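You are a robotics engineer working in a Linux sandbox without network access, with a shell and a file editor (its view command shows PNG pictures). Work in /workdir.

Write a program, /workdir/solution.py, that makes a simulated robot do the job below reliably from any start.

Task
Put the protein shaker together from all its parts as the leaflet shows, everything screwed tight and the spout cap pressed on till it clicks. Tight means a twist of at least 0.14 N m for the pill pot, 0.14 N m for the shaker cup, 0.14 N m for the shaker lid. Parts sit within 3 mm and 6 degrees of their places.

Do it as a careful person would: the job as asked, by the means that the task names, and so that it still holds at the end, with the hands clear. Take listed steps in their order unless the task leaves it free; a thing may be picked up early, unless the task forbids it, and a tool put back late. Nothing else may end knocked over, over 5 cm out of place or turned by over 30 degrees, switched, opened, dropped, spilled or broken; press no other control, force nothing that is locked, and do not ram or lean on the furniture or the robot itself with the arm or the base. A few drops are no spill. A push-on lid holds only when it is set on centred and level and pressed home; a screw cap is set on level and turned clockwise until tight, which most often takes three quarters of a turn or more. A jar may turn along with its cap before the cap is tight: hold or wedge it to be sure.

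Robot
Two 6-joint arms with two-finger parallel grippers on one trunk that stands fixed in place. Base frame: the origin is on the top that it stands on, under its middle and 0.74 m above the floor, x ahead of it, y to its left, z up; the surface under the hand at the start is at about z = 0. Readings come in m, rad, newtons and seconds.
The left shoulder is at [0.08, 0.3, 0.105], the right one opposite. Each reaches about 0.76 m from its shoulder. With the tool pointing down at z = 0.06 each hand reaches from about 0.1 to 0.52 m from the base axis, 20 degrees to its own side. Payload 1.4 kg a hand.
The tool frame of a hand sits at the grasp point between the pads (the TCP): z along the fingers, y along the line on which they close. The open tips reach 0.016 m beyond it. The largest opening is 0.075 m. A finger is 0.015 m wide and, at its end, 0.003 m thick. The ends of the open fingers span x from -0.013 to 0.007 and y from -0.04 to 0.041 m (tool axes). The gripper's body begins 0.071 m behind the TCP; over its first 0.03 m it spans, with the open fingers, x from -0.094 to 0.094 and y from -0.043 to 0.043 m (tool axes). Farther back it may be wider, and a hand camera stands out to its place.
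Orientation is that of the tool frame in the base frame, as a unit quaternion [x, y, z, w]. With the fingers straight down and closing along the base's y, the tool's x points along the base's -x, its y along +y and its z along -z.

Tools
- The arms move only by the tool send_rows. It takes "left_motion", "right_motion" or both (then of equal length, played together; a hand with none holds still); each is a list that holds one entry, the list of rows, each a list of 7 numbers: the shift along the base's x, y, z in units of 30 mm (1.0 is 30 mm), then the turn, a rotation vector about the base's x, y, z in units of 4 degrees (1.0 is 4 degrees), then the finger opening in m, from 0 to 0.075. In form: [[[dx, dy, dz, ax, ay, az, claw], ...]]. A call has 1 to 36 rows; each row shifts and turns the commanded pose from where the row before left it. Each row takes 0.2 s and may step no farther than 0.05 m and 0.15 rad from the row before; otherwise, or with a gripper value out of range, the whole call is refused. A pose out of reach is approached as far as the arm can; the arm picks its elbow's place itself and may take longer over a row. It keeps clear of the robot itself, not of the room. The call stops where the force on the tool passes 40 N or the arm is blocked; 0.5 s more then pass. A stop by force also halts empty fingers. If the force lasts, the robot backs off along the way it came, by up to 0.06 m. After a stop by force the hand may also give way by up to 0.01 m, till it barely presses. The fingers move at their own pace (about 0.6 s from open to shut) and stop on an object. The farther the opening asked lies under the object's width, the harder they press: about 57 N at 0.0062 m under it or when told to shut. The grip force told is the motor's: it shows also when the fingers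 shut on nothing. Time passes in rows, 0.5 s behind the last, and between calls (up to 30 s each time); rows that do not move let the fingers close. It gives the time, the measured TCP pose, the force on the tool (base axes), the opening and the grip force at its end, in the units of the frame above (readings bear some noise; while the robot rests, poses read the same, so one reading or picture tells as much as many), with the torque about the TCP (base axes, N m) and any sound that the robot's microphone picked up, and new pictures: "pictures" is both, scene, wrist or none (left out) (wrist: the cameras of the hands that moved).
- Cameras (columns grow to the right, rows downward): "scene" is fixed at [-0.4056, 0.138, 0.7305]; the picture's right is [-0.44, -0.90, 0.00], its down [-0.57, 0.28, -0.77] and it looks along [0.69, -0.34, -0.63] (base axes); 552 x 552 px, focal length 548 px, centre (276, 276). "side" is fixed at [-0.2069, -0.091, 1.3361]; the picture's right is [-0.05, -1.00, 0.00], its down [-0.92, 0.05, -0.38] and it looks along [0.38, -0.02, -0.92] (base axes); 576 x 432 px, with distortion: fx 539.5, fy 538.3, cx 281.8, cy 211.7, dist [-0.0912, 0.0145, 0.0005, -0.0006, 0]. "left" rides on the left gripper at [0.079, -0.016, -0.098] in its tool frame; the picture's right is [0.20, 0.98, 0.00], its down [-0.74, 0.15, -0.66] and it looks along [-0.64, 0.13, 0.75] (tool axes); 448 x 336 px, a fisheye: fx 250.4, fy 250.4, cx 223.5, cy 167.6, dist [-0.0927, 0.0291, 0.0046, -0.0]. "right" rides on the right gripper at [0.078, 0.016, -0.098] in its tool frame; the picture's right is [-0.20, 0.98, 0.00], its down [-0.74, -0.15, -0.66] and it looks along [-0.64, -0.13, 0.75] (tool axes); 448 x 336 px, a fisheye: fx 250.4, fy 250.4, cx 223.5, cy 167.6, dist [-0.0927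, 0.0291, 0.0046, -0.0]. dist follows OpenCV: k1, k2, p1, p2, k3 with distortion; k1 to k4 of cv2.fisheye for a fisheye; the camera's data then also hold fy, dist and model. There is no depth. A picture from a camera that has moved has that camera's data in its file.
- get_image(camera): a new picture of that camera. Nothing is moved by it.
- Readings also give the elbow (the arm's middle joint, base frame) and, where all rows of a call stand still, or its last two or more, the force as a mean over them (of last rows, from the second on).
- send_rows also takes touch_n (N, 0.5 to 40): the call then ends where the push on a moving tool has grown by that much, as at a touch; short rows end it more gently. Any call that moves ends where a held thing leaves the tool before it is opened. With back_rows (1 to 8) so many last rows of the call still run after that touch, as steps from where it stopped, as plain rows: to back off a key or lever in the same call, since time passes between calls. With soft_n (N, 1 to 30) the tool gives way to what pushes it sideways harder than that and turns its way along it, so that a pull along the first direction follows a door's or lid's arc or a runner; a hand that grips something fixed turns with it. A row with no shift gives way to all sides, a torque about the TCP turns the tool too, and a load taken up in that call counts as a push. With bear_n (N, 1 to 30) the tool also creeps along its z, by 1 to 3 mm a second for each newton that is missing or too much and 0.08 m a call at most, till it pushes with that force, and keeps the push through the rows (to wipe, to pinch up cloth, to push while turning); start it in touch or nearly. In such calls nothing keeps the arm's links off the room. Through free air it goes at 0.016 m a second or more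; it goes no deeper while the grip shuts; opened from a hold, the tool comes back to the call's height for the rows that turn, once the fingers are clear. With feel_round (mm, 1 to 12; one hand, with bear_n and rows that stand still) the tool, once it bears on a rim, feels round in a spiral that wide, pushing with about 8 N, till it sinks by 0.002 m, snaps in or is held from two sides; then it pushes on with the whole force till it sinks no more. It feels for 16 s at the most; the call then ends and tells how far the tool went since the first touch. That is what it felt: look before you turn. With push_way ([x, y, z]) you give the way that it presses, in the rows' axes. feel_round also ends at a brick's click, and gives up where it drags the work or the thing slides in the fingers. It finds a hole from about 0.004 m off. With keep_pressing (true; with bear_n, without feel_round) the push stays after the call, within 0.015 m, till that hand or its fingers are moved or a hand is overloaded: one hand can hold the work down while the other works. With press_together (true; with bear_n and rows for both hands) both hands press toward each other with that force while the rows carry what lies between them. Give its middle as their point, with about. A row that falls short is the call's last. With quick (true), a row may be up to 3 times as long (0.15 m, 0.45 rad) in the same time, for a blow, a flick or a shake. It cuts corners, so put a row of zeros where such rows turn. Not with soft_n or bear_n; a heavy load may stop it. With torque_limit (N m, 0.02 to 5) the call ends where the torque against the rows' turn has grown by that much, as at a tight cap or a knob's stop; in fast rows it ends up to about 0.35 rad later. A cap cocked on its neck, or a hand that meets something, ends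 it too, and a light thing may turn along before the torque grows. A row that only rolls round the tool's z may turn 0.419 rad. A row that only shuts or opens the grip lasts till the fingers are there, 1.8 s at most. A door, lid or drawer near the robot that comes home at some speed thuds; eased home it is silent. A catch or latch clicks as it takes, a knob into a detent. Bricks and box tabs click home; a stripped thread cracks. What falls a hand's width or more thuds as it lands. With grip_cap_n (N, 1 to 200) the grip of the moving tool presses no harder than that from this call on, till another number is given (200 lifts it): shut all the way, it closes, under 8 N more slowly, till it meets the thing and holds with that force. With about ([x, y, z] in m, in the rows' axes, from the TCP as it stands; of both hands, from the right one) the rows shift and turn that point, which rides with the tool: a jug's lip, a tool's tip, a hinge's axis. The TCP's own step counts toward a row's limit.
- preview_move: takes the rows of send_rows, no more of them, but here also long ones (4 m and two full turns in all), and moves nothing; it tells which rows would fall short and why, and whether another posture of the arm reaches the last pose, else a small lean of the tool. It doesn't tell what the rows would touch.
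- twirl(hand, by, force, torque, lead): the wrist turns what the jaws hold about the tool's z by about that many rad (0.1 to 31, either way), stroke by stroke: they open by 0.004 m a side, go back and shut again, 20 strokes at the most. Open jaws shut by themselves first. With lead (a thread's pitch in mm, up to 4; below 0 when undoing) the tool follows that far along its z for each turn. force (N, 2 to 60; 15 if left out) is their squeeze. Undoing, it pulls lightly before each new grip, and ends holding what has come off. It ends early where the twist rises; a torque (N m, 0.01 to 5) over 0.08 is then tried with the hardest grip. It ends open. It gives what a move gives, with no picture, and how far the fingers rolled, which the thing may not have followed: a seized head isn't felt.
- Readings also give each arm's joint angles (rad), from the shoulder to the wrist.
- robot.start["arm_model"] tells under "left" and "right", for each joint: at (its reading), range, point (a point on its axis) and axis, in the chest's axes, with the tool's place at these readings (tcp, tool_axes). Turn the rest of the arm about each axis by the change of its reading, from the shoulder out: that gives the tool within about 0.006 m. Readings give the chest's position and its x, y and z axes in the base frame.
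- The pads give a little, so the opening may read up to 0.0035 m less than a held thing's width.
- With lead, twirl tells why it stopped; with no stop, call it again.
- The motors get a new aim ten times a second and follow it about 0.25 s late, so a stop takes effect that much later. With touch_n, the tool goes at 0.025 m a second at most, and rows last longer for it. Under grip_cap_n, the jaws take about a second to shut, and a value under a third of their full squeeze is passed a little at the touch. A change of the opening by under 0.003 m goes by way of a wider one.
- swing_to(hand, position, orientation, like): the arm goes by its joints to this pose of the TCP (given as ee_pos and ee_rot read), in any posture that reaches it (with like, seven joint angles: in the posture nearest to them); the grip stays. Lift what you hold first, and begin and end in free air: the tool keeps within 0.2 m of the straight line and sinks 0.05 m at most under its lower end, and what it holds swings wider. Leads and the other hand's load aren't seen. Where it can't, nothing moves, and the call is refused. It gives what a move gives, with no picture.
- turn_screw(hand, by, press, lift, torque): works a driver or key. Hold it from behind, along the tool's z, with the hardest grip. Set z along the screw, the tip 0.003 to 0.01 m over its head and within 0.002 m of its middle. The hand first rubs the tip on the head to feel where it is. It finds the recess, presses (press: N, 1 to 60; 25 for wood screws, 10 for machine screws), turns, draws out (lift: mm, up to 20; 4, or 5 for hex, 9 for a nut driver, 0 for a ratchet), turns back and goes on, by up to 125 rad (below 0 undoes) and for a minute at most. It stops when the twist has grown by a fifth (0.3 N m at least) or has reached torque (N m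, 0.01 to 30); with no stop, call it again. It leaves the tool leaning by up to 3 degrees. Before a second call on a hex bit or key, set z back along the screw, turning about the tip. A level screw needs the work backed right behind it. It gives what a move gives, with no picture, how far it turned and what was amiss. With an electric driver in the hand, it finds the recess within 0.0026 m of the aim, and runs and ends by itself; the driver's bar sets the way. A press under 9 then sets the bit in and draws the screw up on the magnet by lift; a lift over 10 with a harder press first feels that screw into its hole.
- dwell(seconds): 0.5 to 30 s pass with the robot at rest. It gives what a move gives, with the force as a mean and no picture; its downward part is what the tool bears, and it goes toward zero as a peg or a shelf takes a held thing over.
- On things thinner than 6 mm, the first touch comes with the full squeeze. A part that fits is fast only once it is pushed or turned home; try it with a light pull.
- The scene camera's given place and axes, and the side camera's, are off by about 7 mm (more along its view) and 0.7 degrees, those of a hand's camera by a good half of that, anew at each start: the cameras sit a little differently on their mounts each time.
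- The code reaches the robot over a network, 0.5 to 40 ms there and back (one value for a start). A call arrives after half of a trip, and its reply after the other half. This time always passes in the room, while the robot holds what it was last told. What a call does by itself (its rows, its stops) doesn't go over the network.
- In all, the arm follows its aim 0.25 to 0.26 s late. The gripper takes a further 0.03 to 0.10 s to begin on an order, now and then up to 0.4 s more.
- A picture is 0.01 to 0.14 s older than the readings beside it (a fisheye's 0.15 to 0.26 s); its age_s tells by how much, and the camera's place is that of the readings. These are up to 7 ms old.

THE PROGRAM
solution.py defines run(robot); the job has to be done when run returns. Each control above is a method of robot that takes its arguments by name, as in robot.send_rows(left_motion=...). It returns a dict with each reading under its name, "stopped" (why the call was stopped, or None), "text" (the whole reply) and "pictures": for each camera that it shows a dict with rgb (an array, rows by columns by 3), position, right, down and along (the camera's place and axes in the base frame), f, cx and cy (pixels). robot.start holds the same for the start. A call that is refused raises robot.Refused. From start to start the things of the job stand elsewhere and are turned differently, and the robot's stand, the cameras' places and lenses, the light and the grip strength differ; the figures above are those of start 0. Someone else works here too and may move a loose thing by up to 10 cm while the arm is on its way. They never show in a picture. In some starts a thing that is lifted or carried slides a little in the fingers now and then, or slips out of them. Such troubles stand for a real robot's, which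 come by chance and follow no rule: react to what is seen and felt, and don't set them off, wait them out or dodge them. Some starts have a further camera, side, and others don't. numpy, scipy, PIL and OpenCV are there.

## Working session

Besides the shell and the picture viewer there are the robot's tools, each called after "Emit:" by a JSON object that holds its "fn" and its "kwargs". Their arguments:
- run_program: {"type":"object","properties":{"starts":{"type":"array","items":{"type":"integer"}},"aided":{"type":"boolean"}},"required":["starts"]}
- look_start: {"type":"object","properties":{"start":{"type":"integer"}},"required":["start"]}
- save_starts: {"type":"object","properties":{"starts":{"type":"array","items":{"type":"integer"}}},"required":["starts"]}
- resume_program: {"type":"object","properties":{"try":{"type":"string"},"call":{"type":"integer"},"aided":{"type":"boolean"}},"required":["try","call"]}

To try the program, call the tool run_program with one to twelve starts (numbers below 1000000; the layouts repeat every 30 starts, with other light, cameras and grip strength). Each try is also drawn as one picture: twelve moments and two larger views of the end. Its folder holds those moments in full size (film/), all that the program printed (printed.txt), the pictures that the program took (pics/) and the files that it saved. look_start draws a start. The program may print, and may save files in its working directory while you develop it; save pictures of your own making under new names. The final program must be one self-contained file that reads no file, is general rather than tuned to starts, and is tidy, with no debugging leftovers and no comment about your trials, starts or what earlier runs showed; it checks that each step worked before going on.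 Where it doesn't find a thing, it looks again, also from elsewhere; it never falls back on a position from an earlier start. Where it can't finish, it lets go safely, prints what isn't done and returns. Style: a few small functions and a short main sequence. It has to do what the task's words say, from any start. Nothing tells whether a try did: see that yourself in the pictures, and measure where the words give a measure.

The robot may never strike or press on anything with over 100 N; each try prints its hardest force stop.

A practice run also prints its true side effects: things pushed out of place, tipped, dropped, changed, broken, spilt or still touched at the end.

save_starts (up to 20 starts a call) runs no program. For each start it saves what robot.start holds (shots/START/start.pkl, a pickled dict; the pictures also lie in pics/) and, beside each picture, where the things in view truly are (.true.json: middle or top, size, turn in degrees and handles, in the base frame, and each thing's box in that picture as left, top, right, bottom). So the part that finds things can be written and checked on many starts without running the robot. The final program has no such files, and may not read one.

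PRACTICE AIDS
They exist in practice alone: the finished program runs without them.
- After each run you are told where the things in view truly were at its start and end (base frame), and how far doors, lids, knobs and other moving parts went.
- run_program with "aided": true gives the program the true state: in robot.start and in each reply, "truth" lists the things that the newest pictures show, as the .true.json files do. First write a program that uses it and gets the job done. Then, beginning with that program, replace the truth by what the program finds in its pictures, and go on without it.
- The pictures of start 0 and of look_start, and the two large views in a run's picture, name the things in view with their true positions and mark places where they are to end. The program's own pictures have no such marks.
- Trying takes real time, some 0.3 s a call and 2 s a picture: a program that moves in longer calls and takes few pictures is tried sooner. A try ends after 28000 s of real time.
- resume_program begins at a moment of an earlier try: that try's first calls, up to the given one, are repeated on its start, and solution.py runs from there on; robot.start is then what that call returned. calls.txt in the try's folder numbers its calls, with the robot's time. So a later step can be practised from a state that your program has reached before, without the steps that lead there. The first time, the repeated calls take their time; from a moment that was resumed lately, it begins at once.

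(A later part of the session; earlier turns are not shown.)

```bash
cd /workdir && cat src/5_arm.py src/6_bench.py
```

```text
# ---------------------------------------------------------------- the arms

STIFFNESS = np.array([400, 480, 320, 13, 13, 13])

# An arm's errors, as expected and their spread: six joints, the sag of the wrist, the base's place and its lean.
ERRORS = np.r_[np.array([0, 0.5, 0.3, 0, 0, 0, 0.8]) * DEG, 0, 0, 0, 0, -0.9 * DEG]
ERROR_SPREAD = np.r_[np.array([0.5, 0.7, 0.7, 2, 2, 4, 0.3]) * DEG, 0.009, 0.006, 0.003, 0.4 * DEG, 0.4 * DEG]


class Arm:
    """One arm. Its poses are true ones: the errors of its joints' readings, as far as known, are allowed for."""

    def __init__(self, robot, name, errors):
        self.robot, self.name, self.errors, self.side = robot, name, errors, 1 if name == 'left' else -1
        self.plinth, self.reply, self.opening = shift(0.06, 0.3 * self.side, 0.1053), robot.start, OPEN
        self.aim, self.target, self.rest, self.load, self.held = self.reading, self.pose, self.q, None, None
        self.mount, _ = find_mount(robot.start['pictures'][name], self.reading, self.read('width'))

    def read(self, what):
        return np.array(self.reply[f'{self.name}_{what}'])

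    @property
    def joints(self):
        """The angles as read."""
        a = np.delete(self.read('joint angles'), 2) - [0, 0, 0, 0, np.pi / 2, 0]
        return a * [-self.side, 1, 1, 1, -self.side, -self.side]

    @property
    def reading(self):
        return chain(self.joints, self.plinth)[-1]

    @property
    def base(self):
        return self.plinth @ nudge(np.r_[self.errors[7:], 0], np.zeros(3))

    @property
    def q(self):
        return self.joints + self.error(self.joints)

    @property
    def pose(self):
        return chain(self.q, self.base)[-1]

    def error(self, q):
        """True less read angles."""
        return self.errors[:6] + self.errors[6] * sag(q)

    def solve(self, poses):
        """The true angles for poses of the tool; NaN where they are out of reach."""
        q = angles(poses, self.base)
        read = q - self.error(q)
        return np.where(np.all((read > LOWEST + 0.04) & (read < HIGHEST - 0.04), -1, keepdims=True), q, np.nan)

    def jacobian(self, q, point):
        """How a point that rides with the tool shifts, and how it turns, with each joint."""
        joints = [(T[:3, axis], T[:3, 3]) for T, axis in zip(chain(q, self.base), AXES)]
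        return np.array([np.r_[np.cross(axis, point - origin), axis] for axis, origin in joints]).T

    def balls(self, q, opening, skip=()):
        """Centres and radii of balls that cover the arm and what it carries."""
        fingers = [(FINGER_BALLS + [0, opening / 2, 0, 0]) * [1, side, 1, 1] for side in (-1, 1)]
        hand = [HAND_BALLS * [1, -self.side, 1, 1]] + fingers
        if self.load and self.load not in skip:
            cover = cover_of(self.load)
            hand.append(np.c_[apply(self.held, cover[:, :3]), cover[:, 3]])
        frames, links = chain(q, self.base), {**LINK_BALLS, 6: np.vstack(hand)}
        return (np.concatenate([apply(frames[k], b[:, :3]) for k, b in links.items()], -2),
                np.concatenate([b[:, 3] for b in links.values()]))

    def send(self, aims, rest=1, **options):
        """Plays read poses as rows, and then rests. Raises Trouble if the arm is stopped or falls short."""
        steps = [difference(A, B) / ([0.03] * 3 + [4 * DEG] * 3) for A, B in zip([self.aim, *aims], aims)]
        rows = [[*map(float, step), float(self.opening)] for step in steps + [np.zeros(6)] * rest]
        self.aim = aims[-1] if len(aims) else self.aim
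        for first in range(0, len(rows), 36):
            try:
                self.reply = self.robot.send_rows(**{f'{self.name}_motion': [rows[first:first + 36]]}, **options)
            except self.robot.Refused as refusal:
                self.reply = {**self.robot.dwell(seconds=0.5), 'stopped': str(refusal)}
            if self.reply['stopped'] or 'out of reach' in self.reply['text']:
                self.aim, self.target = self.reading, self.pose
                raise Trouble(self.reply['stopped'] or f'the {self.name} arm cannot reach')
        if self.load and self.read('width') < 0.005:
            raise Trouble(f'the {self.load.name} has slipped out')

    def follow(self, path, pace=1.0, push=0.0, **options):
        """Goes through closely spaced true angles. With push, the tool bears down with that many newtons."""
        if np.isnan(path).any():
            raise Trouble(f'the {self.name} arm cannot reach')
        poses = chain(path, self.base)[-1]
        self.target = poses[-1]
        bearing = np.array([-push * self.jacobian(q, T[:3, 3])[Z] / STIFFNESS for q, T in zip(path, poses)])
        path = np.vstack([angles(self.aim, self.plinth), (path - self.error(path) + bearing)[1:]])
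        poses = chain(path, self.plinth)[-1]
        steps = np.array([difference(A, B) for A, B in zip(poses, poses[1:])])
        effort = np.maximum(norm(steps[:, :3], axis=1) / 0.035, norm(steps[:, 3:], axis=1) / 0.125) / pace
        done = np.r_[0, np.cumsum(effort + 1e-9)]
        marks = np.linspace(0, done[-1], int(done[-1]) + 2)[1:]
        path = np.stack([np.interp(marks, done, joint) for joint in path.T], 1)
        self.send(chain(path, self.plinth)[-1], **options)

    def glide(self, pose, **options):
        """Goes to a pose on a straight line."""
        start = self.target
        twist = difference(start, pose)
        poses = np.array([nudge(s * twist, start[:3, 3]) @ start for s in np.linspace(0, 1, 12)])
        self.follow(angles(poses, self.base), **options)

    def home_in(self, pose, axes=(1, 1, 1), pace=0.3):
        """Glides to a pose, and makes up along some axes for what the readings say the load is still off."""
        self.glide(pose, pace=pace)
        for _ in range(5):
            miss = ((pose - self.pose) @ (np.eye(4) if self.load is None else self.held))[:3, 3] * axes
            if norm(miss * [1, 1, 0.4]) < 0.0004:
                break
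            self.aim = shift(*-0.8 * miss) @ self.aim
            self.glide(pose, rest=0)

    def grip(self, opening, force=200, **options):
        self.opening = min(opening, OPEN)
        self.send([], grip_cap_n=force, **options)

    def view(self, fresh=True):
        """A picture from the hand's camera, with the hand itself masked out."""
        if fresh:
            self.send([], pictures='wrist')
        view = View(self.reply['pictures'][self.name], self.mount)
        view.arm, view.read = self, self.joints
        self.place(view)
        self.blot(view)
        return view

    def blot(self, view):
        """Masks out those parts of the hand that are nearer to a camera than the fingertips are."""
        finger = np.vstack([FINGER, [(0.008, 0.022, -0.07), (-0.045, 0, -0.07)]]) + [0, self.read('width') / 2, 0]
        for body in (finger, finger * [1, -1, 1], grid([-0.09, 0.008], np.linspace(-0.06, 0.06, 5), [-0.068, -0.1])):
            body = apply(self.pose, body)
            if norm(body.mean(0) - view.eye) < norm(self.pose[:3, 3] - view.eye) + 0.01:
                cv2.fillConvexPoly(view.free, cv2.convexHull(np.round(view.project(body)).astype(np.int32)), 0)
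        view.free = cv2.erode(view.free, np.ones((3, 3)))

    def place(self, view):
        """Sets the camera's pose of one of this arm's pictures by what is known now, and gives its true angles."""
        q = view.read + self.error(view.read)
        view.pose = chain(q, self.base)[-1] @ self.mount
        return q


def sag(q):
    """How the joints of the wrist give way to the weight of the hand."""
    pitch, swing, shares = q[..., 1:4].sum(-1), q[..., 4], np.zeros_like(q)
    shares[..., 3], shares[..., 4] = np.sin(pitch) * np.cos(swing), 0.55 * np.cos(pitch) * np.sin(swing)
    return shares


def cover_of(part):
    """Balls (x, y, z, radius) that cover a part."""
    heights = np.linspace(0.01, max(part.height - 0.015, 0.01), int(part.height / 0.025) + 1)
    return np.array([(0, 0, z, part.radius) for z in heights]
                    + [(x, 0, z1 / 2, r1) for _, r1, _, z1, x in part.shape.tubes if x])


# ---------------------------------------------------------------- what is known of the bench

class Bench:
    """The arms and all that stands round them.

    A Kalman filter keeps the errors of the arms' joints and the places of the parts, from what the hands see."""

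    def __init__(self, robot):
        self.robot, self.state = robot, np.r_[ERRORS, ERRORS, np.zeros(2 * len(PARTS))]
        self.doubt = np.diag(np.r_[ERROR_SPREAD, ERROR_SPREAD, np.ones(2 * len(PARTS))]**2)
        self.arms = [Arm(robot, 'left', self.state[:12]), Arm(robot, 'right', self.state[12:24])]
        self.shaker, self.standing, self.done, self.turned = stack(PARTS[:1]), {}, 1, 0.0
        self.fixed = [name for name in ('scene', 'side') if name in robot.start['pictures']]
        self.views = [View(robot.start['pictures'][name]) for name in self.fixed]
        self.views += [arm.view(fresh=False) for arm in self.arms]
        self.surroundings = Surroundings(self.views)

    def other(self, arm):
        return self.arms[arm is self.arms[0]]

    @property
    def floor(self):
        """The height that the arms keep above: that of the tallest part that might be anywhere."""
        lost = {self.shaker, *PARTS[self.done:]} - {*self.standing, *(arm.load for arm in self.arms)}
        return max([0.02] + [part.height + 0.008 for part in lost])

    def slot(self, part):
        return 24 + 2 * (PARTS.index(part) if part in PARTS else 0) + np.arange(2)

    def pose(self, part):
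        return shift(*self.state[self.slot(part)]) @ self.standing[part]

    def note(self, part, pose, doubt):
        """Takes a part to stand at a pose, and forgets where it stood."""
        k, place = self.slot(part), apply(pose, part.middle)[:2]
        self.doubt[k], self.doubt[:, k] = 0, 0
        self.state[k], self.doubt[k, k], self.standing[part] = place, doubt**2, shift(*-place) @ pose

    def build(self, done, gap=0.0):
        """Takes so many parts to be put together, the last of them a gap over its seat."""
        before, self.shaker, self.done = self.shaker, stack(PARTS[:done], gap), done
        self.standing[self.shaker] = self.standing.pop(before)
        self.standing.pop(PARTS[done - 1], None)

    def sensitivity(self, view, part, point):
        """How the place and the lean that a hand's camera sees of a part depend on the state."""
        arm, q = view.arm, view.arm.place(view)
        H, J, base = np.zeros((5, len(self.state))), arm.jacobian(q, point)[:5], np.eye(5)
        base[:3, 3:] = np.cross(np.eye(3)[:2], point - arm.base[:3, 3]).T
        H[:, 12 * self.arms.index(arm) + np.arange(12)] = -np.c_[J, J @ sag(q), base]
        H[[X, Y], self.slot(part)] = 1
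        return H

    def learn(self, view, part, seen):
        """Takes in a sighting of a part on the table. Gives what is left of the miss, or None if it cannot be one."""
        rest = turn(Z, heading(seen.pose) - heading(self.standing[part])) @ self.standing[part]
        pose = shift(*self.state[self.slot(part)]) @ rest
        point, expected = (apply(T, np.array([0, 0, seen.height])) for T in (seen.pose, pose))
        H, ray = self.sensitivity(view, part, point), np.r_[seen.ray, 0, 0]
        miss = np.r_[point - expected, np.cross(pose[:3, Z], seen.pose[:3, Z])[:2]]
        noise = seen.doubt + np.outer(ray, ray) * 0.012**2 + np.diag([(0.0045 * norm(ray))**2] * 3 + [0.015**2] * 2)
        weights = inv(H @ self.doubt @ H.T + noise)
        if miss @ weights @ miss > 25:
            return None
        gain = self.doubt @ H.T @ weights
        self.state += gain @ miss
        self.doubt -= gain @ H @ self.doubt
        self.standing[part] = rest
        left = (noise @ weights @ miss)[:3]
        return left - seen.ray * (left @ seen.ray) / (seen.ray @ seen.ray)

    def hiding(self, but):
        """The shapes that may hide things in a picture."""
        return [(Surroundings.BOARD, self.surroundings.leaflet)] + [
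            (part.shape, self.pose(part)) for part in self.standing if part not in but]

    def measure(self, view, near=0.42):
        """Measures the parts that a hand's picture shows where they are thought to be. Gives what learn gave for each."""
        seen = {}
        self.doubt[range(24), range(24)] += (0.01 * np.tile(ERROR_SPREAD, 2))**2
        for part in sorted(self.standing, key=lambda p: norm(self.pose(p)[:3, 3] - view.eye)):
            pose = self.pose(part)
            H = self.sensitivity(view, part, pose[:3, 3])[:3]
            if norm(pose[:3, 3] + [0, 0, part.height] - view.eye) < near:
                spread = 0.004 + 2 * np.sqrt(np.trace(H @ self.doubt @ H.T))
                others = self.hiding([part])
                sighting = fit_part(view, part, pose, min(spread, 0.03), others, 0.05)
                if sighting.score + 0.25 * contrast(view, part, sighting.pose, others) * (sighting.score > 0.2) > 0.35:
                    seen[part] = self.learn(view, part, sighting)
        view.arm.place(view)
        return {part: left for part, left in seen.items() if left is not None}

    def map_table(self, view):
        """Marks the table as bare where a hand's picture shows it so, and round the parts."""
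        bare = (seen_from_above(view, 'green', 0) > 0.5) & (norm(MAP - view.eye, axis=-1) < 0.6)
        for part in self.standing:
            bare |= norm(MAP - self.pose(part)[:3, 3], axis=-1) < part.reach + 0.03
        self.surroundings.mark_bare(bare)

    def room(self, arm, q, *args, **options):
        """How far the arm keeps from everything, and its joints from their stops."""
        slack = np.minimum(q - LOWEST, HIGHEST - q).min(-1) - 0.06
        return np.fmin(self.gaps(arm, q, *args, **options).min(-1), 0.15 * slack)

    def gaps(self, arm, q, opening=OPEN, skip=(), floor=-0.004, other=None):
        """How far each ball of the arm keeps from everything at the angles q; -1 where they are NaN."""
        valid = ~np.isnan(q).any(-1)
        centres, radii = arm.balls(q[valid], opening, skip)
        posts = np.array([(0.06, 0.3 * arm.side, 0.062, 0.15), (0.06, -0.3 * arm.side, 0.062, 0.15), (-0.01, 0, 0.05, 0.7)]
                         + [post for part in self.standing if part not in skip for post in self.posts(part)])
        aside = np.hypot(centres[..., X, None] - posts[:, X], centres[..., Y, None] - posts[:, Y]) - posts[:, 2]
        above = centres[..., Z, None] - posts[:, 3]
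        gaps = np.where(np.minimum(aside, above) > 0, np.hypot(aside, above), np.maximum(aside, above))
        gaps[:, 4:, 0] = np.minimum(gaps[:, 4:, 0], norm(centres[:, 4:, None] - centres[:, None, :2], axis=-1).min(-1) - 0.04)
        gaps[:, :7, 0] = 1
        gaps[:, WRIST, 0] = np.minimum(gaps[:, WRIST, 0], norm(centres[:, WRIST, :2] - arm.base[:2, 3], axis=1))
        over = radii + (centres[..., Z] - radii - floor) * np.where(np.arange(len(radii)) < BODY, 1, 4)
        gaps = np.minimum.reduce([gaps.min(-1), over, self.surroundings.distance(centres)])
        partner = self.other(arm)
        places, sizes = partner.balls(*((partner.q, partner.read('width')) if other is None else (other, 0.058)), skip)
        apart = (cdist(centres.reshape(-1, 3), places) - sizes - shyness(sizes)).min(1).reshape(gaps.shape)
        gaps = np.minimum(gaps, apart - shyness(radii))
        every = np.full(valid.shape + radii.shape, -1.0)
        every[valid] = gaps - radii
        return every

    def posts(self, part):
        """Upright cylinders (x, y, radius, height) that cover a part."""
        cover, pose = cover_of(part), self.pose(part)
        top = np.full(len(cover), apply(pose, part.corners)[:, Z].max())
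        return np.array(list({*map(tuple, np.c_[apply(pose, cover[:, :3])[:, :2], cover[:, 3], top].round(4))}))


def shyness(radii):
    """How much further the robot wants balls of its two arms apart; the fingers may come close."""
    return 0.009 * ramp(radii, 0.013, 0.02)


# ---------------------------------------------------------------- getting about

def carry(arm, foot, side):
    """The pose of the tool, with a given heading, that has the load upright with its foot at a point."""
    return shift(*np.transpose(foot)) @ turn(Z, side - heading(inv(arm.held))) @ inv(arm.held)


def stations(arm):
    """Angles of the arm with the hand well above the table."""
    bearing, reach, z, tilt, swing = grid(np.arange(-100, 101, 20) * DEG, [0.16, 0.24, 0.32, 0.4], [0.15, 0.24, 0.33],
                                          np.array([0, 20, 45]) * DEG, np.array([-60, 0, 60]) * DEG).T
    q = arm.solve(shift(*arm.base[:2, 3], z) @ turn(Z, bearing) @ shift(reach) @ turn(Z, swing) @ turn(Y, np.pi - tilt))
    return q[~np.isnan(q).any(1)]


class Pathfinder:
    """Finds ways for an arm that keep clear of everything. The shaker, with loose things in it, stays upright."""

    MARGIN = 0.012

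    def __init__(self, bench, arm):
        self.bench, self.arm = bench, arm

    def gaps(self, q):
        arm = self.arm
        return self.bench.gaps(arm, q, max(arm.opening, arm.read('width')), floor=self.bench.floor)

    def steadied(self, q):
        if self.arm.load is not self.bench.shaker:
            return q
        tool = chain(q, self.arm.base)[-1]
        return self.arm.solve(carry(self.arm, (tool @ self.arm.held)[:, :3, 3], heading(tool)))

    def walk(self, a, b):
        return self.steadied(np.linspace(a, b, int(np.abs(a - b).max() / 0.06) + 2))

    def survey(self, a, b):
        """The angles along a leg, the gaps there, and the least gaps allowed so soon after its start."""
        q = self.walk(a, b)
        gaps, gone = self.gaps(q), np.linspace(0, norm((a - b) * LEVERS), len(q))[:, None]
        return q, gaps, np.minimum(self.MARGIN, gaps[0] + 0.02 * gone), np.minimum(self.MARGIN, gaps[-1] + 0.02 * gone[::-1])

    def toll(self, a, b):
        _, gaps, leaving, arriving = self.survey(a, b)
        blocked = gaps.min() < -0.5 or (gaps < np.minimum(leaving, arriving) - 0.003).any()
        return np.inf if blocked else 1 + 4 * np.exp(-gaps.min(1) / 0.02).mean()

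    def cheapest(self, nodes):
        """The best way from the first node to the second. Tolls are worked out only for legs that seem to pay."""
        cost, known = cdist(nodes * LEVERS, nodes * LEVERS) + 0.1, set()
        while True:
            total, before = dijkstra(cost, indices=1, return_predecessors=True)
            if np.isinf(total[0]):
                return None
            way = [0]
            while way[-1] != 1:
                way.append(before[way[-1]])
            legs = list(zip(way, way[1:]))
            if known.issuperset(legs):
                return np.vstack([self.walk(nodes[a], nodes[b]) for a, b in legs])
            for a, b in set(legs) - known:
                cost[a, b] = cost[b, a] = cost[a, b] * self.toll(nodes[a], nodes[b])
                known |= {(a, b), (b, a)}

    def explore(self, ends):
        """Grows a tree of ways from each end at random till they meet, and gives the nodes that join them."""
        chance, trees = np.random.default_rng(0), [[[end]] for end in ends]
        for k in range(2500):
            aim = ends[k % 2] + chance.normal(size=6) * chance.uniform(0.1, 1.2)
            aim, met = self.steadied(np.clip(aim, LOWEST + 0.12, HIGHEST - 0.12)[None])[0], []
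            for tree in (trees[k % 2], trees[1 - k % 2]) if not np.isnan(aim).any() else ():
                way = tree[np.argmin(norm((np.array([way[-1] for way in tree]) - aim) * LEVERS, axis=1))]
                q, gaps, leaving, _ = self.survey(way[-1], aim)
                free = np.cumprod((gaps >= leaving).all(1)).sum()
                if free < 2:
                    break
                aim = q[free - 1]
                tree.append(way + [aim])
                met += tree[-1][1:]
                if free == len(q) and tree is not trees[k % 2]:
                    return np.array(met)
        raise NoWay(f'no free way for the {self.arm.name} arm')

    def route(self, goal):
        """Closely spaced angles from where the arm is to the goal."""
        arm = self.arm
        ends = np.array([arm.q, goal])
        raised = arm.solve(shift(z=np.array([0.04, 0.08, 0.12]))[:, None] @ chain(ends, arm.base)[-1]).reshape(-1, 6)
        free = self.steadied(stations(arm))
        free = free[np.argsort(cdist(free, ends).sum(1))]
        free = free[self.gaps(free).min(1) > 0.025]
        nodes = np.vstack([ends, raised[self.gaps(raised).min(1) > 0], free[:20], free[20::12]])
        way = self.cheapest(nodes)
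        way = self.cheapest(np.vstack([nodes, self.explore(ends)])) if way is None else way
        if way is None:
            raise NoWay(f'no free way for the {arm.name} arm')
        return way


def travel(bench, arm, pose):
    goal = arm.solve(pose)
    if np.isnan(goal).any():
        raise NoWay(f'the {arm.name} arm cannot reach')
    if np.abs(goal - arm.q).max() > 0.02:
        arm.follow(Pathfinder(bench, arm).route(goal), pace=0.35 if arm.load is bench.shaker else 0.8, rest=2)
        arm.aim = arm.reading


def resting_place(bench, arm):
    """Angles at which the arm is folded up, clear of things and out of the other's way."""
    bearing, reach, z, tilt = grid(np.arange(-90, 91, 10) * DEG, [0.15, 0.19], [0.24, 0.3, 0.36], [35 * DEG, 50 * DEG]).T
    poses = shift(*arm.base[:2, 3], z) @ turn(Z, bearing) @ shift(reach) @ turn(Y, np.pi - tilt)
    q, away = arm.solve(poses), np.minimum(arm.side * poses[:, Y, 3], 0.35)
    return q[np.argmax(np.minimum(bench.room(arm, q), 0.04) + 0.15 * away - 0.01 * np.abs(bearing) - 0.02 * z)]


def park(bench, arm):
    arm.rest = resting_place(bench, arm)
    travel(bench, arm, chain(arm.rest, arm.base)[-1])


# ---------------------------------------------------------------- looking for the parts

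def identify(bench, parts, views):
    """Notes each part where most of the pictures show it; of two parts that claim one place, the likelier."""
    claims, others = [], bench.hiding(parts)
    taken = [bench.pose(part)[:3, 3] for part in bench.standing if part not in parts]
    for part in parts:
        found = [(k, *candidate) for k, view in enumerate(views)
                 for candidate in candidates(view, part, others, bench.surroundings.in_front) if candidate[0] > 0.08]
        for _, own, pose in found:
            votes = {k: like for k, like, T in sorted(found, key=lambda f: f[1]) if norm((T - pose)[:3, 3]) < 0.04}
            claims.append((sum(like**2 for like in votes.values()) + own**2, part, pose))
    missing = set(parts)
    for weight, part, pose in sorted(claims, key=lambda claim: -claim[0]):
        if part in missing and weight > 0.04 and all(norm(pose[:3, 3] - place) > 0.045 for place in taken):
            bench.note(part, pose, 0.02)
            missing.remove(part)
            taken.append(pose[:3, 3])


def look_round(bench, arm, points, count, been):
    """Takes pictures of points on the table from several sides, the least seen first."""
    views, weights = [], np.ones(len(points))
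    for _ in range(count):
        q = stations(arm)
        q = q[bench.room(arm, q, floor=bench.floor) > 0.03]
        x, y, z = np.moveaxis(apply(inv(chain(q, arm.base)[-1] @ arm.mount), points), -1, 0)
        shown = (np.abs(x) < z) & (-0.65 * z < y) & (y < np.where(np.abs(x) < 0.15 * z, 0.4, -0.1) * z)
        worth = shown * ramp(np.sqrt(x**2 + y**2 + z**2), 0.6, 0.25)
        k = np.argmax(np.sqrt(worth @ weights + 0.01) * np.minimum(cdist(q, been + [arm.q]).min(1), 1.5))
        been.append(q[k])
        weights *= 1 - 0.6 * worth[k]
        arm.follow(Pathfinder(bench, arm).route(q[k]), rest=2)
        views.append(arm.view())
    park(bench, arm)
    return views


def search(bench, parts, count):
    """Finds parts and measures their places, looking from further places while one is missing."""
    middle = grid(np.arange(0.15, 0.5, 0.15), [-0.15, 0.15], [0.0])
    anywhere = np.array([p for p in MAP[::20, ::20].reshape(-1, 3) if bench.surroundings.in_front(p)])
    been, views = {arm: [] for arm in bench.arms}, []
    for attempt in range(3):
        for arm in bench.arms:
            park(bench, arm)
        views += [View(bench.robot.get_image(camera=name)['pictures'][name]) for name in bench.fixed]
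        identify(bench, parts, views)
        points = [bench.pose(part)[:3, 3] for part in parts if part in bench.standing]
        points = np.vstack(points + [anywhere if attempt or not points else middle[:len(points) - 1]])
        close = [view for arm in bench.arms for view in look_round(bench, arm, points, count + attempt, been[arm])]
        views += close
        identify(bench, parts, views)
        seen = set().union(*(bench.measure(view) for view in close))
        for view in close:
            view.arm.place(view)
            bench.map_table(view)
        parts = [part for part in parts if part not in seen]
        if not parts:
            return views
    if not set(parts) <= set(bench.standing):
        raise Trouble('cannot find the ' + ' or the '.join(part.name for part in parts))
    return views


def survey(bench):
    """Finds everything, and with that the errors of the arms."""
    parts = [bench.shaker] + PARTS[1:]
    identify(bench, parts, bench.views)
    for arm in bench.arms:
        bench.map_table(*look_round(bench, arm, grid([0.05, 0.15], arm.side * np.array([0.48, 0.56]), [0.0]), 1, []))
    bench.surroundings.review(search(bench, parts, 6))
```

```bash
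cd /workdir && sed -n 1,300p src/7_task.py
```

```text
# ---------------------------------------------------------------- choosing how to do a step

Pick = namedtuple('Pick', 'room arm grip tilt side')
Twist = namedtuple('Twist', 'room holder hold tilt stroke')
ENOUGH, AMPLE, HOVER = 0.003, 0.02, 0.02

# For each screwed part: where one hand may hold the shaker (height in mm, tilt), the other's grip on the part, and its tilts.
HOLDS = {PILL_POT: ([(22, -40)], Grip(37.5, 49), (62, 70, -45, -55)),
         CUP: ([(54, -57)], Grip(132, 58), (30, 45, 60)),
         LID: ([(95, 75), (112, 85), (100, -65)], LID.grip, (35, 47, 60))}


def rise(bench, part):
    """How far above its grip the open hand is clear of a part."""
    return max(part.height - part.grip.z + 0.025, 0.045)


def bearing_of(arm, pose):
    return np.arctan2(*(pose - arm.base)[[Y, X], 3])


def wrapped(angle):
    return np.angle(np.exp(1j * angle))


def roomiest(arm, poses, rooms):
    """Which of some poses of the hand has room and points the most nearly away from the shoulder."""
    return np.argmax(np.minimum(rooms, AMPLE) - 0.003 * np.abs(wrapped(heading(poses) - bearing_of(arm, poses[0]))))


def room_from_above(bench, arm, poses, grip, skip, height):
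    """The room that the hand has at poses of a grip, and on its way down to them."""
    q = arm.solve(np.stack([poses, shift(z=height) @ poses]))
    return bench.room(arm, q, grip.gape, skip, other=bench.other(arm).rest).min(0)


def best_pick(bench, arm, part, grip, tilt):
    poses = bench.pose(part) @ grip.poses(tilt)
    rooms = room_from_above(bench, arm, poses, grip, [part], rise(bench, part))
    k = roomiest(arm, poses, np.where(np.abs(poses[:, Z, Y]) < 0.1, rooms, -1))
    return Pick(rooms[k], arm, grip, tilt, grip.sides[k])


def seat_of(bench, part):
    return bench.pose(bench.shaker)[:3, 3] + [0, 0, part.seat]


def clearance(bench, part):
    """How far over its seat a part is carried."""
    return bench.shaker.height + HOVER - part.seat


def seat_rooms(bench, arm, part, hand):
    """Poses of a hand, given in a part's frame, as it holds the part on the shaker, and the room at each."""
    poses = shift(*seat_of(bench, part)) @ turn(Z, ROUND) @ hand
    return poses, room_from_above(bench, arm, poses, part.grip, [part, bench.shaker], clearance(bench, part))


def drawn_back(pose):
    return pose @ shift(z=-0.06)


def best_twist(bench, part):
    """How one hand had best hold the shaker while the other screws a part on: the longer the stroke the better."""
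    def rooms_at(arm, poses, gape, other):
        return bench.room(arm, arm.solve(np.stack([poses, drawn_back(poses)])), gape, [part, bench.shaker], other=other).min(0)

    (ways, grip, tilts), foot = HOLDS[part], shift(*seat_of(bench, POWDER_POT))
    holds = np.concatenate([Grip(z, 58).poses(tilt * DEG) @ shift(z=-0.004) for z, tilt in ways])
    options = [(-1, Twist(-1, None, None, 0, None))]
    for holder, turner in (bench.arms, bench.arms[::-1]):
        holding = rooms_at(holder, foot @ holds, OPEN, turner.rest)
        for k in np.flatnonzero(holding > min(holding.max(), ENOUGH) - 0.001) if holding.max() > -1 else ():
            sides = heading(holds[k]) + np.arange(0, 360, 10) * DEG
            grips = shift(*seat_of(bench, part)) @ np.stack([grip.poses(tilt * DEG, sides) for tilt in tilts])
            rooms = np.minimum(rooms_at(turner, grips, grip.width + 0.012, holder.solve(foot @ holds[k])), holding[k])
            for steps in range(1, 12):
                rooms = np.minimum(rooms, np.roll(rooms, 1, 1))
                i, j = np.unravel_index(rooms.argmax(), rooms.shape)
                twist = Twist(rooms[i, j], holder, holds[k], tilts[i] * DEG, sides[j] - np.array([0, steps * 10 * DEG]))
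                options += [(min(twist.room, 0.012) + 0.003 * np.log(steps), twist)] * (steps > 3)
    return max(options, key=lambda option: option[0])[1]


def plan(bench, part):
    """The pick that leaves the most room for bringing a part to the shaker, and the room there is at the shaker."""
    picks, at_shaker = [Pick(-1, None, None, 0, 0)], -1
    twisting = best_twist(bench, part).room if part in HOLDS else 1
    for arm in bench.arms:
        for tilt in part.tilts:
            seating = seat_rooms(bench, arm, part, part.grip.poses(tilt, 0))[1].max()
            if seating > -1:
                pick = best_pick(bench, arm, part, part.grip, tilt)
                picks.append(pick._replace(room=min(seating, pick.room, AMPLE) - 0.004 * abs(tilt - part.tilts[0])))
                at_shaker = max(at_shaker, seating)
    best = max(picks, key=lambda pick: pick.room)
    return best._replace(room=min(best.room, twisting)), min(at_shaker, twisting)


@contextmanager
def supposing(bench):
    """Whatever is noted in this block is forgotten at its end."""
    kept = bench.shaker, bench.done, bench.standing, bench.state.copy(), bench.doubt.copy()
    bench.standing = dict(bench.standing)
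    try:
        yield
    finally:
        bench.shaker, bench.done, bench.standing, bench.state[:], bench.doubt = kept


def site_worth(bench):
    """How well the steps that are left could be done with the shaker where it is."""
    worth = 0.0
    with supposing(bench):
        for part in PARTS[bench.done:]:
            best, at_shaker = plan(bench, part)
            if at_shaker < -0.03:
                return -1
            worth += 3 * min(at_shaker, 0.012) + 0.5 * max(best.room, -0.01) - 0.02 * (best.room < ENOUGH)
            bench.build(bench.done + 1)
    return worth


def free_spots(bench, part):
    """Places on the bare table with room for a part and the fingers round it."""
    spots = grid(np.arange(0.12, 0.5, 0.035), np.arange(-0.42, 0.43, 0.035), [0.0])
    posts = np.vstack([bench.posts(other) for other in bench.standing if other is not part] + [[0, 0, 0.05, 0]])
    clear = np.minimum(bench.surroundings.distance(spots + [0, 0, 0.02]), (cdist(spots[:, :2], posts[:, :2]) - posts[:, 2]).min(1))
    return spots[clear > part.reach + 0.025]


def best_spot(bench, arm, part, hand, worth):
    """The worth of the best place for a part that an arm holds, its hand given in the part's frame, and the part's pose there."""
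    places = shift(*free_spots(bench, part).T)[:, None] @ turn(Z, ROUND)
    options = [(-1, None)]
    for poses, rooms in zip(places, room_from_above(bench, arm, places @ hand, part.waist, [part], rise(bench, part))):
        for k in (roomiest(arm, poses @ hand, rooms) + np.array([0] if part.round else [0, -6, 6])) % len(ROUND):
            if rooms[k] > ENOUGH:
                with supposing(bench):
                    bench.note(part, poses[k], 0.01)
                    options.append((worth(bench) + 0.1 * min(rooms[k] - AMPLE, 0), poses[k]))
    return max(options, key=lambda option: option[0])


# ---------------------------------------------------------------- looking closely

def sight_load(bench, arm, trust=0.0):
    """Measures how the load sits in the hand, and gives the picture. Its distance counts in full only if it has slid."""
    view = arm.view()
    pose = arm.pose @ arm.held
    seen = fit(view, arm.load.shape, pose, 0.006, bench.hiding([]), lean=0.03)
    if seen.score < 0.25:
        note_load(arm, seen, None, None, None, None)
        return view
    point, change = np.array([0, 0, seen.height]), inv(pose) @ seen.pose
    moved = apply(seen.pose, point) - apply(pose, point)
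    along = seen.ray * (moved @ seen.ray) / (seen.ray @ seen.ray)
    slid = norm(moved - along) > 0.0025 or change[Z, Z] < np.cos(4 * DEG)
    pose = seen.pose if slid else shift(*(moved - (1 - trust) * along)) @ pose @ turn(Z, heading(change))
    note_load(arm, seen, moved - along, along, change, slid)
    arm.held = inv(arm.pose) @ pose
    return view


def look_at(bench, arm, part):
    """The pose of a part on the table as an arm has to aim at it, by a close look; None if it is not seen there."""
    bench.doubt[bench.slot(part), bench.slot(part)] += 0.002**2
    left = bench.measure(arm.view(), near=0.25).get(part)
    note('look', arm.name, part.name, None if left is None else left * 1e3)
    return None if left is None else shift(*left) @ bench.pose(part)


def point_seen(seen, height):
    """A point on the axis of a thing that was seen, and how unsure it is."""
    lever = height - seen.height
    J = np.c_[np.eye(3), [0, -lever, 0], [lever, 0, 0]]
    doubt = J @ seen.doubt @ J.T + np.outer(seen.ray, seen.ray) * 0.015**2 + np.eye(3) * (0.001 * norm(seen.ray))**2
    return apply(seen.pose, np.array([0, 0, height])), doubt


def off_seat(bench, part, pose, seat, views):
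    """How far a part is off its seat, and how unsure that is, from the pictures that show it and the shaker.

    The pose and the seat are first guesses."""
    guess, others, below = pose[:3, 3] - seat, bench.hiding([bench.shaker, part]), bench.shaker.shape
    level, weight, total = part.seat + guess[Z], np.eye(3) / 0.03**2, np.zeros(3)
    both = Shape(np.vstack([below.tubes, part.shape.tubes[part.shape.tubes[:, 4] == 0] + [0, 0, level, level, 0]]))
    for view in views:
        where = fit(view, both, bench.pose(bench.shaker), 0.01, others, lean=0.02).pose
        there = frame(apply(where, np.array([0, 0, level])), pose[:3, :3])
        shaker = fit(view, below, where, 0.004, others + [(part.shape, there)], lean=0.015)
        seen = fit(view, part.shape, there, 0.005, others + [(below, shaker.pose)], lean=0.02)
        if min(shaker.score, seen.score) > 0.2:
            (axis, doubt), (foot, more) = point_seen(shaker, level), point_seen(seen, 0)
            weight, total = weight + inv(doubt + more), total + inv(doubt + more) @ (foot - axis - guess * [1, 1, 0])
            note_eye(view, shaker, seen, foot - axis + [0, 0, guess[Z]])
    if not total.any():
        raise Trouble(f'the {part.name} is not seen at the shaker')
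    return guess + inv(weight) @ total, inv(weight)


def watch(bench, eye, point, unsure):
    """Puts a hand where its camera sees a point across a direction, clear of the other hand, which will come down."""
    arm = bench.other(eye)
    side, tilt, far = grid(ROUND, np.array([15, 30, 42, 55]) * DEG, [0.19, 0.23, 0.28, 0.35, 0.45]).T
    cameras = turn(Z, side) @ turn(Y, np.pi - tilt) @ frame(np.zeros(3), eye.mount[:3, :3]) @ shift(z=-far)
    q, rays = eye.solve(shift(*point) @ cameras @ inv(eye.mount)), cameras[:, :3, Z]
    lowest = arm.solve(shift(z=-clearance(bench, arm.load)) @ arm.pose)
    room = np.min([bench.room(eye, q, other=other) for other in (arm.q, np.where(np.isnan(lowest), arm.q, lowest))], 0)
    centres, radii = arm.balls(arm.q, arm.read('width'), [arm.load])
    centres = centres - point - [0, 0, HOVER - 0.003]
    along = np.clip(rays @ centres.T, -far[:, None], 0)
    clear = (norm(centres - along[..., None] * rays[:, None], axis=-1) - radii).min(1)
    for shape, pose in bench.hiding([bench.shaker]):
        clear[shape.hides(apply(inv(pose), point - far[:, None] * rays), apply(inv(pose), point), -0.015)] = -1
    worth = norm(np.cross(rays, unsure / norm(unsure)), axis=1) / far * ramp(clear, -0.015, 0.015) + 0.1
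    worth *= ramp(room, 0.008, 0.025) * np.exp(-0.2 * norm(np.nan_to_num(q - eye.q) * LEVERS, axis=1))
    eye.opening = OPEN
    for k in np.argsort(-worth)[:np.count_nonzero(worth)][:12:4]:
        note('watch', np.degrees([side[k], tilt[k]]), far[k], 'worth %.1f room %.3f clear %.3f' % (worth[k], room[k], clear[k]))
        with suppress(NoWay):
            return travel(bench, eye, chain(q[k], eye.base)[-1])


# ---------------------------------------------------------------- handling

def close_on(arm, part, grip, force=200):
    arm.grip(0, force)
    if not -0.005 < arm.read('width') - grip.width < 0.0025:
        raise Trouble(f'the fingers missed the {part.name}')


def pick(bench, part, choice):
    """Brings the open hand over a part and looks. Lifts the part if it is as it was thought to be, and tells whether."""
    arm, grip, height = choice.arm, choice.grip, rise(bench, part)
    before = bench.pose(part) @ grip.poses(choice.tilt, choice.side)
    park(bench, bench.other(arm))
    arm.opening = grip.gape
    travel(bench, arm, shift(z=height) @ before)
    pose = look_at(bench, arm, part)
    if pose is None:
        search(bench, [part], 2)
        return False
    hand = min(pose @ grip.poses(choice.tilt), key=lambda T: norm(difference(before, T)[3:]))
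    if norm(difference(before, hand) / np.repeat([0.012, 10 * DEG], 3), np.inf) > 1:
        note('elsewhere', part.name)
        return False
    arm.glide(shift(z=height - 0.012) @ hand, rest=0)
    arm.glide(hand, pace=0.4)
    close_on(arm, part, grip)
    arm.load, arm.held = part, inv(arm.pose) @ pose
    del bench.standing[part]
    arm.glide(shift(z=height) @ hand, pace=0.4)
    sight_load(bench, arm, trust=0.3)
    return True


def let_go(arm, height, gap=0.014):
    arm.load = None
    arm.grip(arm.read('width') + gap)
    arm.glide(shift(z=height) @ arm.target, pace=0.4)


def set_down(bench, arm, place):
    part, foot, side = arm.load, place[:3, 3], heading(place @ inv(arm.held))
    travel(bench, arm, carry(arm, foot + [0, 0, rise(bench, part)], side))
    sight_load(bench, arm)
    arm.glide(carry(arm, foot + [0, 0, 0.007], side), pace=0.4, rest=0)
    arm.glide(carry(arm, foot - [0, 0, 0.001], side), pace=0.1)
    pose = arm.pose @ arm.held
    bench.note(part, shift(*pose[:2, 3]) @ turn(Z, heading(pose)), 0.003)
    let_go(arm, rise(bench, part))
    bench.measure(arm.view(), near=0.25)


def relocate(bench, part, worth, gain=0.002):
    """Moves a part, with whichever arm can, to the spot that is worth the most. Tells whether there is a better one."""
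    least = worth(bench) + gain
    for arm in sorted(bench.arms, key=lambda arm: norm((bench.pose(part) - arm.base)[:2, 3])):
        choices = [best_pick(bench, arm, part, grip, tilt * DEG) for grip in (part.grip, part.waist) for tilt in (0, 15, 30, 45)]
        choice = max(choices, key=lambda c: min(c.room, 0.012) - 0.005 * c.tilt)
        if choice.room > 0:
            value, place = best_spot(bench, arm, part, choice.grip.poses(choice.tilt, choice.side), worth)
            note('relocate', part.name, arm.name, least, value)
            if value > least:
                if pick(bench, part, choice):
                    set_down(bench, arm, place)
                return True
    return False


def make_room(bench, part, room):
    """Moves whatever leaves more room for a part's step: a thing that is in the way, else the part, else the shaker."""
    def room_without(other):
        with supposing(bench):
            del bench.standing[other]
            return room(bench)

    def away(other):
```

```bash
cd /workdir && sed -n 300,560p src/7_task.py; cat src/dev.py; cat tr.sh dry.sh build.sh
```

```text
    def away(other):
        return lambda b: min(room(b), 0.012) + 0.02 * min(norm((b.pose(other) - b.pose(b.shaker))[:2, 3]), 0.25)

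    rooms = {other: room_without(other) for other in bench.standing if other not in (part, bench.shaker)}
    in_way = [other for other in sorted(rooms, key=rooms.get, reverse=True) if rooms[other] > room(bench)]
    clearing = [other for other in in_way if rooms[other] > ENOUGH]
    for other in clearing + [part] * (part in bench.standing) + in_way[len(clearing):]:
        if relocate(bench, other, away(other), 0.006 if other is part else 0.002):
            return
    if part not in bench.standing or not relocate(bench, bench.shaker, site_worth):
        raise Trouble(f'there is no room to put the {part.name} on')


def fetch(bench, part):
    """Picks a part up with an arm that can bring it to the shaker, after moving things if there is none. Gives the arm."""
    for _ in range(8):
        choice, _ = plan(bench, part)
        if choice.room < ENOUGH:
            make_room(bench, part, lambda b: plan(b, part)[0].room)
        elif pick(bench, part, choice):
            return choice.arm
    raise Trouble(f'the {part.name} cannot be fetched')


def take_hold(bench, arm, hand, grip, force):
    """Grips the shaker from the side, going by a close look at it. The hand is given against the shaker's foot."""
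    arm.opening = grip.gape
    travel(bench, arm, drawn_back(shift(*seat_of(bench, POWDER_POT)) @ hand))
    pose = look_at(bench, arm, bench.shaker)
    if pose is None:
        raise Trouble('the shaker is not seen where it should be')
    pose = shift(*pose[:3, 3]) @ hand
    arm.glide(drawn_back(pose), rest=0)
    arm.home_in(pose)
    arm.grip(0, 6)
    close_on(arm, bench.shaker, grip, force)
    trace('hold', arm, POWDER_POT, np.zeros(3))


def back_off(arm):
    arm.grip(arm.read('width') + 0.018)
    arm.glide(drawn_back(arm.target), pace=0.4)


# ---------------------------------------------------------------- the steps

PITCH, THREAD = 0.003, 0.0045
HOLDING, TIGHT = 25, 0.3

# How far over its seat the lowering of a part ends: on its thread, on the spout, or just short of the floor.
SET_AT = {SCOOP: 0.001, PILL_POT: THREAD, CUP: THREAD, LID: THREAD, CAP: 0.002}


def measure_seat(bench, arm, seat):
    """How far the load is off its seat, and how unsure that is, by the cameras of both hands."""
    views = sight_load(bench, arm), bench.other(arm).view()
    arm.blot(views[1])
    off, doubt = off_seat(bench, arm.load, arm.pose @ arm.held, seat, views)
    trace(f'sd {np.sqrt(np.diag(doubt)) * 1e3}', arm, arm.load, off)
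    return off, doubt


def line_up(bench, arm, side, rim):
    """Brings the load in line with the shaker and just over its rim. Gives the seat as that arm has to aim at it."""
    seat, doubt = seat_of(bench, arm.load), np.eye(3) * 0.003**2
    for height in (0.016, 0.008, 0.003, 0.003, 0.003, 0.003):
        arm.home_in(carry(arm, seat + [0, 0, rim + height], side))
        off, noise = measure_seat(bench, arm, seat)
        gain = doubt @ inv(doubt + noise)
        step = gain @ ((arm.pose @ arm.held)[:3, 3] - off - seat)
        seat, doubt = seat + step, doubt - gain @ doubt + np.eye(3) * 0.0004**2
        sizes, ways = np.linalg.eigh(doubt[:2, :2])
        if sizes[1] > 0.0012**2 and height > 0.005:
            watch(bench, bench.other(arm), seat + [0, 0, rim], np.r_[ways[:, 1], 0])
        elif height < 0.005 and norm(step[:2]) < 0.0005:
            break
    return seat


def lower(bench, arm, side, height):
    """Lines the load up and lowers it to a height over its seat; again if it is seen to catch on the rim."""
    rim = bench.shaker.height - arm.load.seat
    mouth = seat_of(bench, arm.load) + [0, 0, rim]
    watch(bench, bench.other(arm), mouth, mouth - (arm.pose @ arm.mount)[:3, 3])
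    for _ in range(3):
        seat, past = line_up(bench, arm, side, rim), max(rim - 0.005, height)
        for level in (rim + 0.001, past):
            arm.home_in(carry(arm, seat + [0, 0, level], side), (1, 1, 0), pace=0.1)
        off, _ = measure_seat(bench, arm, seat)
        if off[Z] < past + 0.0025 and (arm.pose @ arm.held)[Z, Z] > np.cos(4 * DEG):
            arm.home_in(carry(arm, seat + [0, 0, height], side), (1, 1, 0), pace=0.1)
            trace('lowered', arm, arm.load, np.array([0, 0, height]))
            return seat
        arm.glide(shift(z=HOVER) @ arm.target, pace=0.3)
    raise Trouble(f'the {arm.load.name} does not go on')


def press_home(arm, pose):
    """Bears down harder and harder till the load is heard to snap on."""
    for push in (6, 11, 16, 21, 27, 34):
        arm.glide(pose, pace=0.15, push=push)
        trace(f'push {push}', arm, arm.load, np.zeros(3))
        snapped = 'snap' in arm.reply['text'] or 'click' in arm.reply['text']
        if snapped:
            break
    arm.glide(pose, pace=0.15)
    if not snapped:
        raise Trouble(f'the {arm.load.name} does not click')


def check_seated(bench, part, height, turned=0.0):
    """Makes sure by the cameras of both hands that a part is in line with the shaker, at most a height over its seat."""
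    seat = seat_of(bench, part)
    off, doubt = off_seat(bench, part, shift(*seat + [0, 0, height]) @ turn(Z, turned), seat, [arm.view() for arm in bench.arms])
    trace(f'seated sd {np.sqrt(np.diag(doubt)) * 1e3}', bench.arms[0], part, off)
    miss = np.r_[off[:2], max(off[Z] - height, 0)]
    if miss @ inv(9 * doubt + np.diag([0.003, 0.003, 0.004])**2) @ miss > 1.5:
        raise Trouble(f'the {part.name} does not sit right')


def put_on(bench, part):
    """Lays a part in or on the shaker; presses it home if it is the cap."""
    arm = fetch(bench, part)
    poses, rooms = seat_rooms(bench, arm, part, inv(arm.held))
    side = heading(poses[roomiest(arm, poses, rooms)])
    travel(bench, arm, carry(arm, seat_of(bench, part) + [0, 0, clearance(bench, part)], side))
    seat = lower(bench, arm, side, SET_AT.get(part, 0))
    if part is CAP:
        press_home(arm, carry(arm, seat, side))
    turned = heading(arm.pose @ arm.held)
    let_go(arm, clearance(bench, part), {SCOOP: 0.005, DIVIDER: 0.008, GRID: 0.008}.get(part, 0.014))
    check_seated(bench, part, THREAD * (part in HOLDS), turned)
    bench.build(bench.done + 1, THREAD * (part in HOLDS))
    bench.turned = 0.0


def stroke(arm, grip, seat, twist, turned):
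    """Turns the load of a hand clockwise and down its thread till the twist rises, and tells how far it went."""
    first, last = twist.stroke
    sides = np.linspace(first, last, 30)
    path = shift(z=on_thread(turned + first - sides)) @ seat @ grip.poses(twist.tilt, sides)
    arm.glide(path[0], push=3, rest=0)
    try:
        arm.follow(angles(path, arm.base), push=3, pace=0.5, torque_limit=TIGHT)
    except Trouble as stop:
        if 'torque' not in str(stop):
            raise
    arm.glide(arm.target, rest=0)
    return wrapped(first - heading(arm.pose))


def on_thread(turned):
    """How far over its seat a screwed part is after so much turning."""
    return np.maximum(THREAD - PITCH * turned / (2 * np.pi), 0)


def wind(bench, arm, part, twist):
    """Turns a part stroke by stroke till, twice running, the twist rises as soon as a stroke begins."""
    grip, first, stalls = HOLDS[part][1], twist.stroke[0], 0
    seat = shift(*(arm.target @ inv(grip.poses(twist.tilt, first)))[:3, 3] - [0, 0, on_thread(bench.turned)])
    while bench.turned < 1000 * DEG:
        gone = stroke(arm, grip, seat, twist, bench.turned)
        trace(f'stroke {np.degrees(gone):.0f} of {np.degrees(bench.turned):.0f}', arm, part, np.zeros(3))
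        bench.turned, stalls = bench.turned + gone, (stalls + 1) * (gone < 20 * DEG)
        if stalls == (2 if bench.turned > 400 * DEG else 4):
            return
        arm.grip(grip.width + 0.012)
        back = shift(z=on_thread(bench.turned)) @ seat @ grip.poses(twist.tilt, np.linspace(first - gone, first, 30))
        arm.follow(angles(back, arm.base))
        close_on(arm, part, grip)
    raise Trouble(f'the {part.name} does not get tight')


def tighten(bench, part):
    """Screws a part that is set on its thread tight, while the other hand holds the shaker."""
    twist, grip = best_twist(bench, part), HOLDS[part][1]
    if twist.room < 0:
        make_room(bench, part, lambda b: best_twist(b, part).room)
        return tighten(bench, part)
    holder, turner = twist.holder, bench.other(twist.holder)
    note('twist', holder.name, twist.room * 1e3, np.degrees([heading(twist.hold), twist.tilt, *twist.stroke]))
    park(bench, turner)
    take_hold(bench, holder, twist.hold, POWDER_POT.grip, HOLDING)
    take_hold(bench, turner, shift(z=part.seat + on_thread(bench.turned)) @ grip.poses(twist.tilt, twist.stroke[0]), grip, 200)
    wind(bench, turner, part, twist)
    for arm in (turner, holder):
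        back_off(arm)
    if bench.turned < 400 * DEG:
        with supposing(bench):
            bench.build(bench.done - 1)
            check_seated(bench, part, 0)
    bench.build(bench.done)


def choose_site(bench, _):
    """Moves the powder pot, while it is empty, if there is a much better place for putting the shaker together."""
    for _ in range(3):
        if not relocate(bench, bench.shaker, site_worth, 0.015):
            return


STEPS = [(choose_site, POWDER_POT), (put_on, SCOOP), (put_on, PILL_POT), (tighten, PILL_POT), (put_on, DIVIDER),
         (put_on, CUP), (tighten, CUP), (put_on, LOOP), (put_on, GRID), (put_on, LID), (tighten, LID), (put_on, CAP)]


def free_hand(bench, arm):
    """Puts down what a hand still carries, or draws it back from what it is at."""
    if arm.load:
        try:
            arm.grip(0)
        except Trouble:
            arm.load = None
    if arm.load:
        with suppress(Trouble):
            arm.glide(shift(z=HOVER) @ arm.pose, pace=0.3)
        _, place = best_spot(bench, arm, arm.load, inv(arm.held), lambda b: 0)
        if place is None:
            raise Trouble(f'there is no place to put the {arm.load.name} down')
        set_down(bench, arm, place)
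    elif bench.room(arm, arm.q[None], arm.read('width'))[0] < 0.005:
        with suppress(Trouble):
            back_off(arm)


def recover(bench):
    """Frees the hands and finds the shaker again, and whatever has been lost."""
    for arm in sorted(bench.arms, key=lambda arm: -arm.pose[Z, 3]):
        free_hand(bench, arm)
    search(bench, [bench.shaker] + [part for part in PARTS[bench.done:] if part not in bench.standing], 2)


def carry_out(bench, step, part):
    """Does a step, with some fresh attempts if it goes wrong. Tells whether it is done."""
    for attempt in range(4):
        try:
            if attempt:
                recover(bench)
            step(bench, part)
            return True
        except Trouble as trouble:
            print(f'{part.name}: {trouble}')
    return False


def run(robot):
    bench = Bench(robot)
    survey(bench)
    for step, part in STEPS:
        note('==', step.__name__, part.name)
        if not carry_out(bench, step, part):
            break
    for arm in bench.arms:
        free_hand(bench, arm)
        park(bench, arm)

# ================================================================ practice only
import pickle, time as _time, traceback, builtins
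np.set_printoptions(precision=1, suppress=True, linewidth=200)
LOG, LINES, TRUTH = [], [], {}
TN = {'scoop': 'powder scoop', 'divider': 'pill divider', 'cup': 'shaker cup', 'lid': 'shaker lid', 'shaker': 'powder pot'}
def note(*a):
    LINES.append(f'#{len(LOG)-1} ' + ' '.join(f'{x:.3f}' if isinstance(x, float) else str(x) for x in a))
    if globals().get('REPLAY'): builtins.print(LINES[-1])
def print(*a, **k):
    note('PRINT', *a)
    if not globals().get('REPLAY'): builtins.print(LINES[-1][:170])
class Spy:
    def __init__(s, robot):
        s.robot, s.start, s.Refused = robot, robot.start, robot.Refused
        s.keep('start', {}, robot.start)
    def keep(s, name, kw, r):
        LOG.append((name, kw, r))
        for t in r.get('truth') or []: TRUTH[t['name']] = t
        x = [l for l in r['text'].split('\n') if not l.startswith(('left_', 'right_', 'chest', 'time', 'right joints', 'left joints', 'truth', 'taken'))]
        if any(x) and name != 'start': note('TEXT', ' / '.join(x)[:200])
        return r
    def __getattr__(s, name):
        return lambda **kw: s.keep(name, kw, getattr(s.robot, name)(**kw))
def true_pose(part):
    t = TRUTH[TN.get(part.name, part.name)]; yaw = np.radians(t['yaw'] + 90 * (part is DIVIDER))
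    return shift(*t['centre'][:2], t['foot_top_z'][0]) @ turn(Z, yaw) @ shift(-{LOOP: 0.013, DIVIDER: 0.005}.get(part, 0))
_run = run
def run(robot):
    t = _time.process_time()
    try: _run(Spy(robot))
    except Exception: note(traceback.format_exc()); builtins.print('#', len(LOG), traceback.format_exc()[-330:])
    builtins.print('calls', len(LOG), 'cpu %.0f' % (_time.process_time() - t))
    if not globals().get('REPLAY'): pickle.dump(LOG, open('log.pkl', 'wb')); open('trace.txt', 'w').write('\n'.join(LINES) + '\n')
def trace(tag, arm, part, off):
    r = arm.reply; d = difference(arm.aim, arm.reading); s = ''
    if TRUTH and r.get('truth') and TN.get(part.name, part.name) in [t['name'] for t in r['truth']]:
        below = {SCOOP: POWDER_POT, PILL_POT: POWDER_POT, DIVIDER: PILL_POT, CUP: PILL_POT, CAP: LID}.get(part, CUP)
        a, b = (TRUTH[TN.get(p.name, p.name)] for p in (part, below))
        rel = true_pose(part)[:3, 3] if part is POWDER_POT else (true_pose(part) - true_pose(below))[:3, 3] - [0, 0, part.seat - below.seat]
        s = f"true {rel * 1e3} tilt {a['tilt']} {b['tilt']} yaw {a['yaw']} {b['yaw']}"
    note(arm.name[0], tag, off * 1e3, 'lag', d[:3] * 1e3, 'F', arm.read('force'), 'Tz', arm.read('ft_torque')[2], 'w', arm.read('width'), s)
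def note_load(arm, seen, across, along, change, slid):
    if slid is None: note('LOAD NOT SEEN', 'score %.2f' % seen.score)
    elif slid: note('SLID', across * 1e3, along * 1e3, 'lean %.1f' % np.degrees(np.arccos(min(change[2, 2], 1))), 'score %.2f' % seen.score)
def note_eye(view, shaker, seen, off):
    note(f'      {view.arm.name[0]} eye s {shaker.score:.2f} {seen.score:.2f}', off * 1e3)
#!/bin/bash
# ./tr.sh RUN from-regex [n]
grep -v ' eye s' runs/$1/trace.txt | sed 's/ lag \[[^]]*\]//; s/sd \[[^]]*\] //; s/the commanded pose is now the measured one//; s/  */ /g' | cut -c1-170 | sed -n "/$2/,\$p" | head -${3:-40}
#!/bin/bash
cd /workdir; A=(); B=(); i=0; for s in "$@"; do if (( i++ % 2 )); then B+=($s); else A+=($s); fi; done
(OMP_NUM_THREADS=1 python3 fake.py "${A[@]}" > /tmp/a.txt 2>&1 & OMP_NUM_THREADS=1 python3 fake.py "${B[@]}" > /tmp/b.txt 2>&1; wait); cat /tmp/a.txt /tmp/b.txt | grep -v '^ *File\|^$\|^ *[~^]\+$\|^    [a-z]' | sed 's/Traceback (most recent call last)://'
#!/bin/bash
# ./build.sh extra files -> solution.py
cd /workdir; cat src/[1-7]_*.py "$@" > solution.py; python3 -m py_compile solution.py
```

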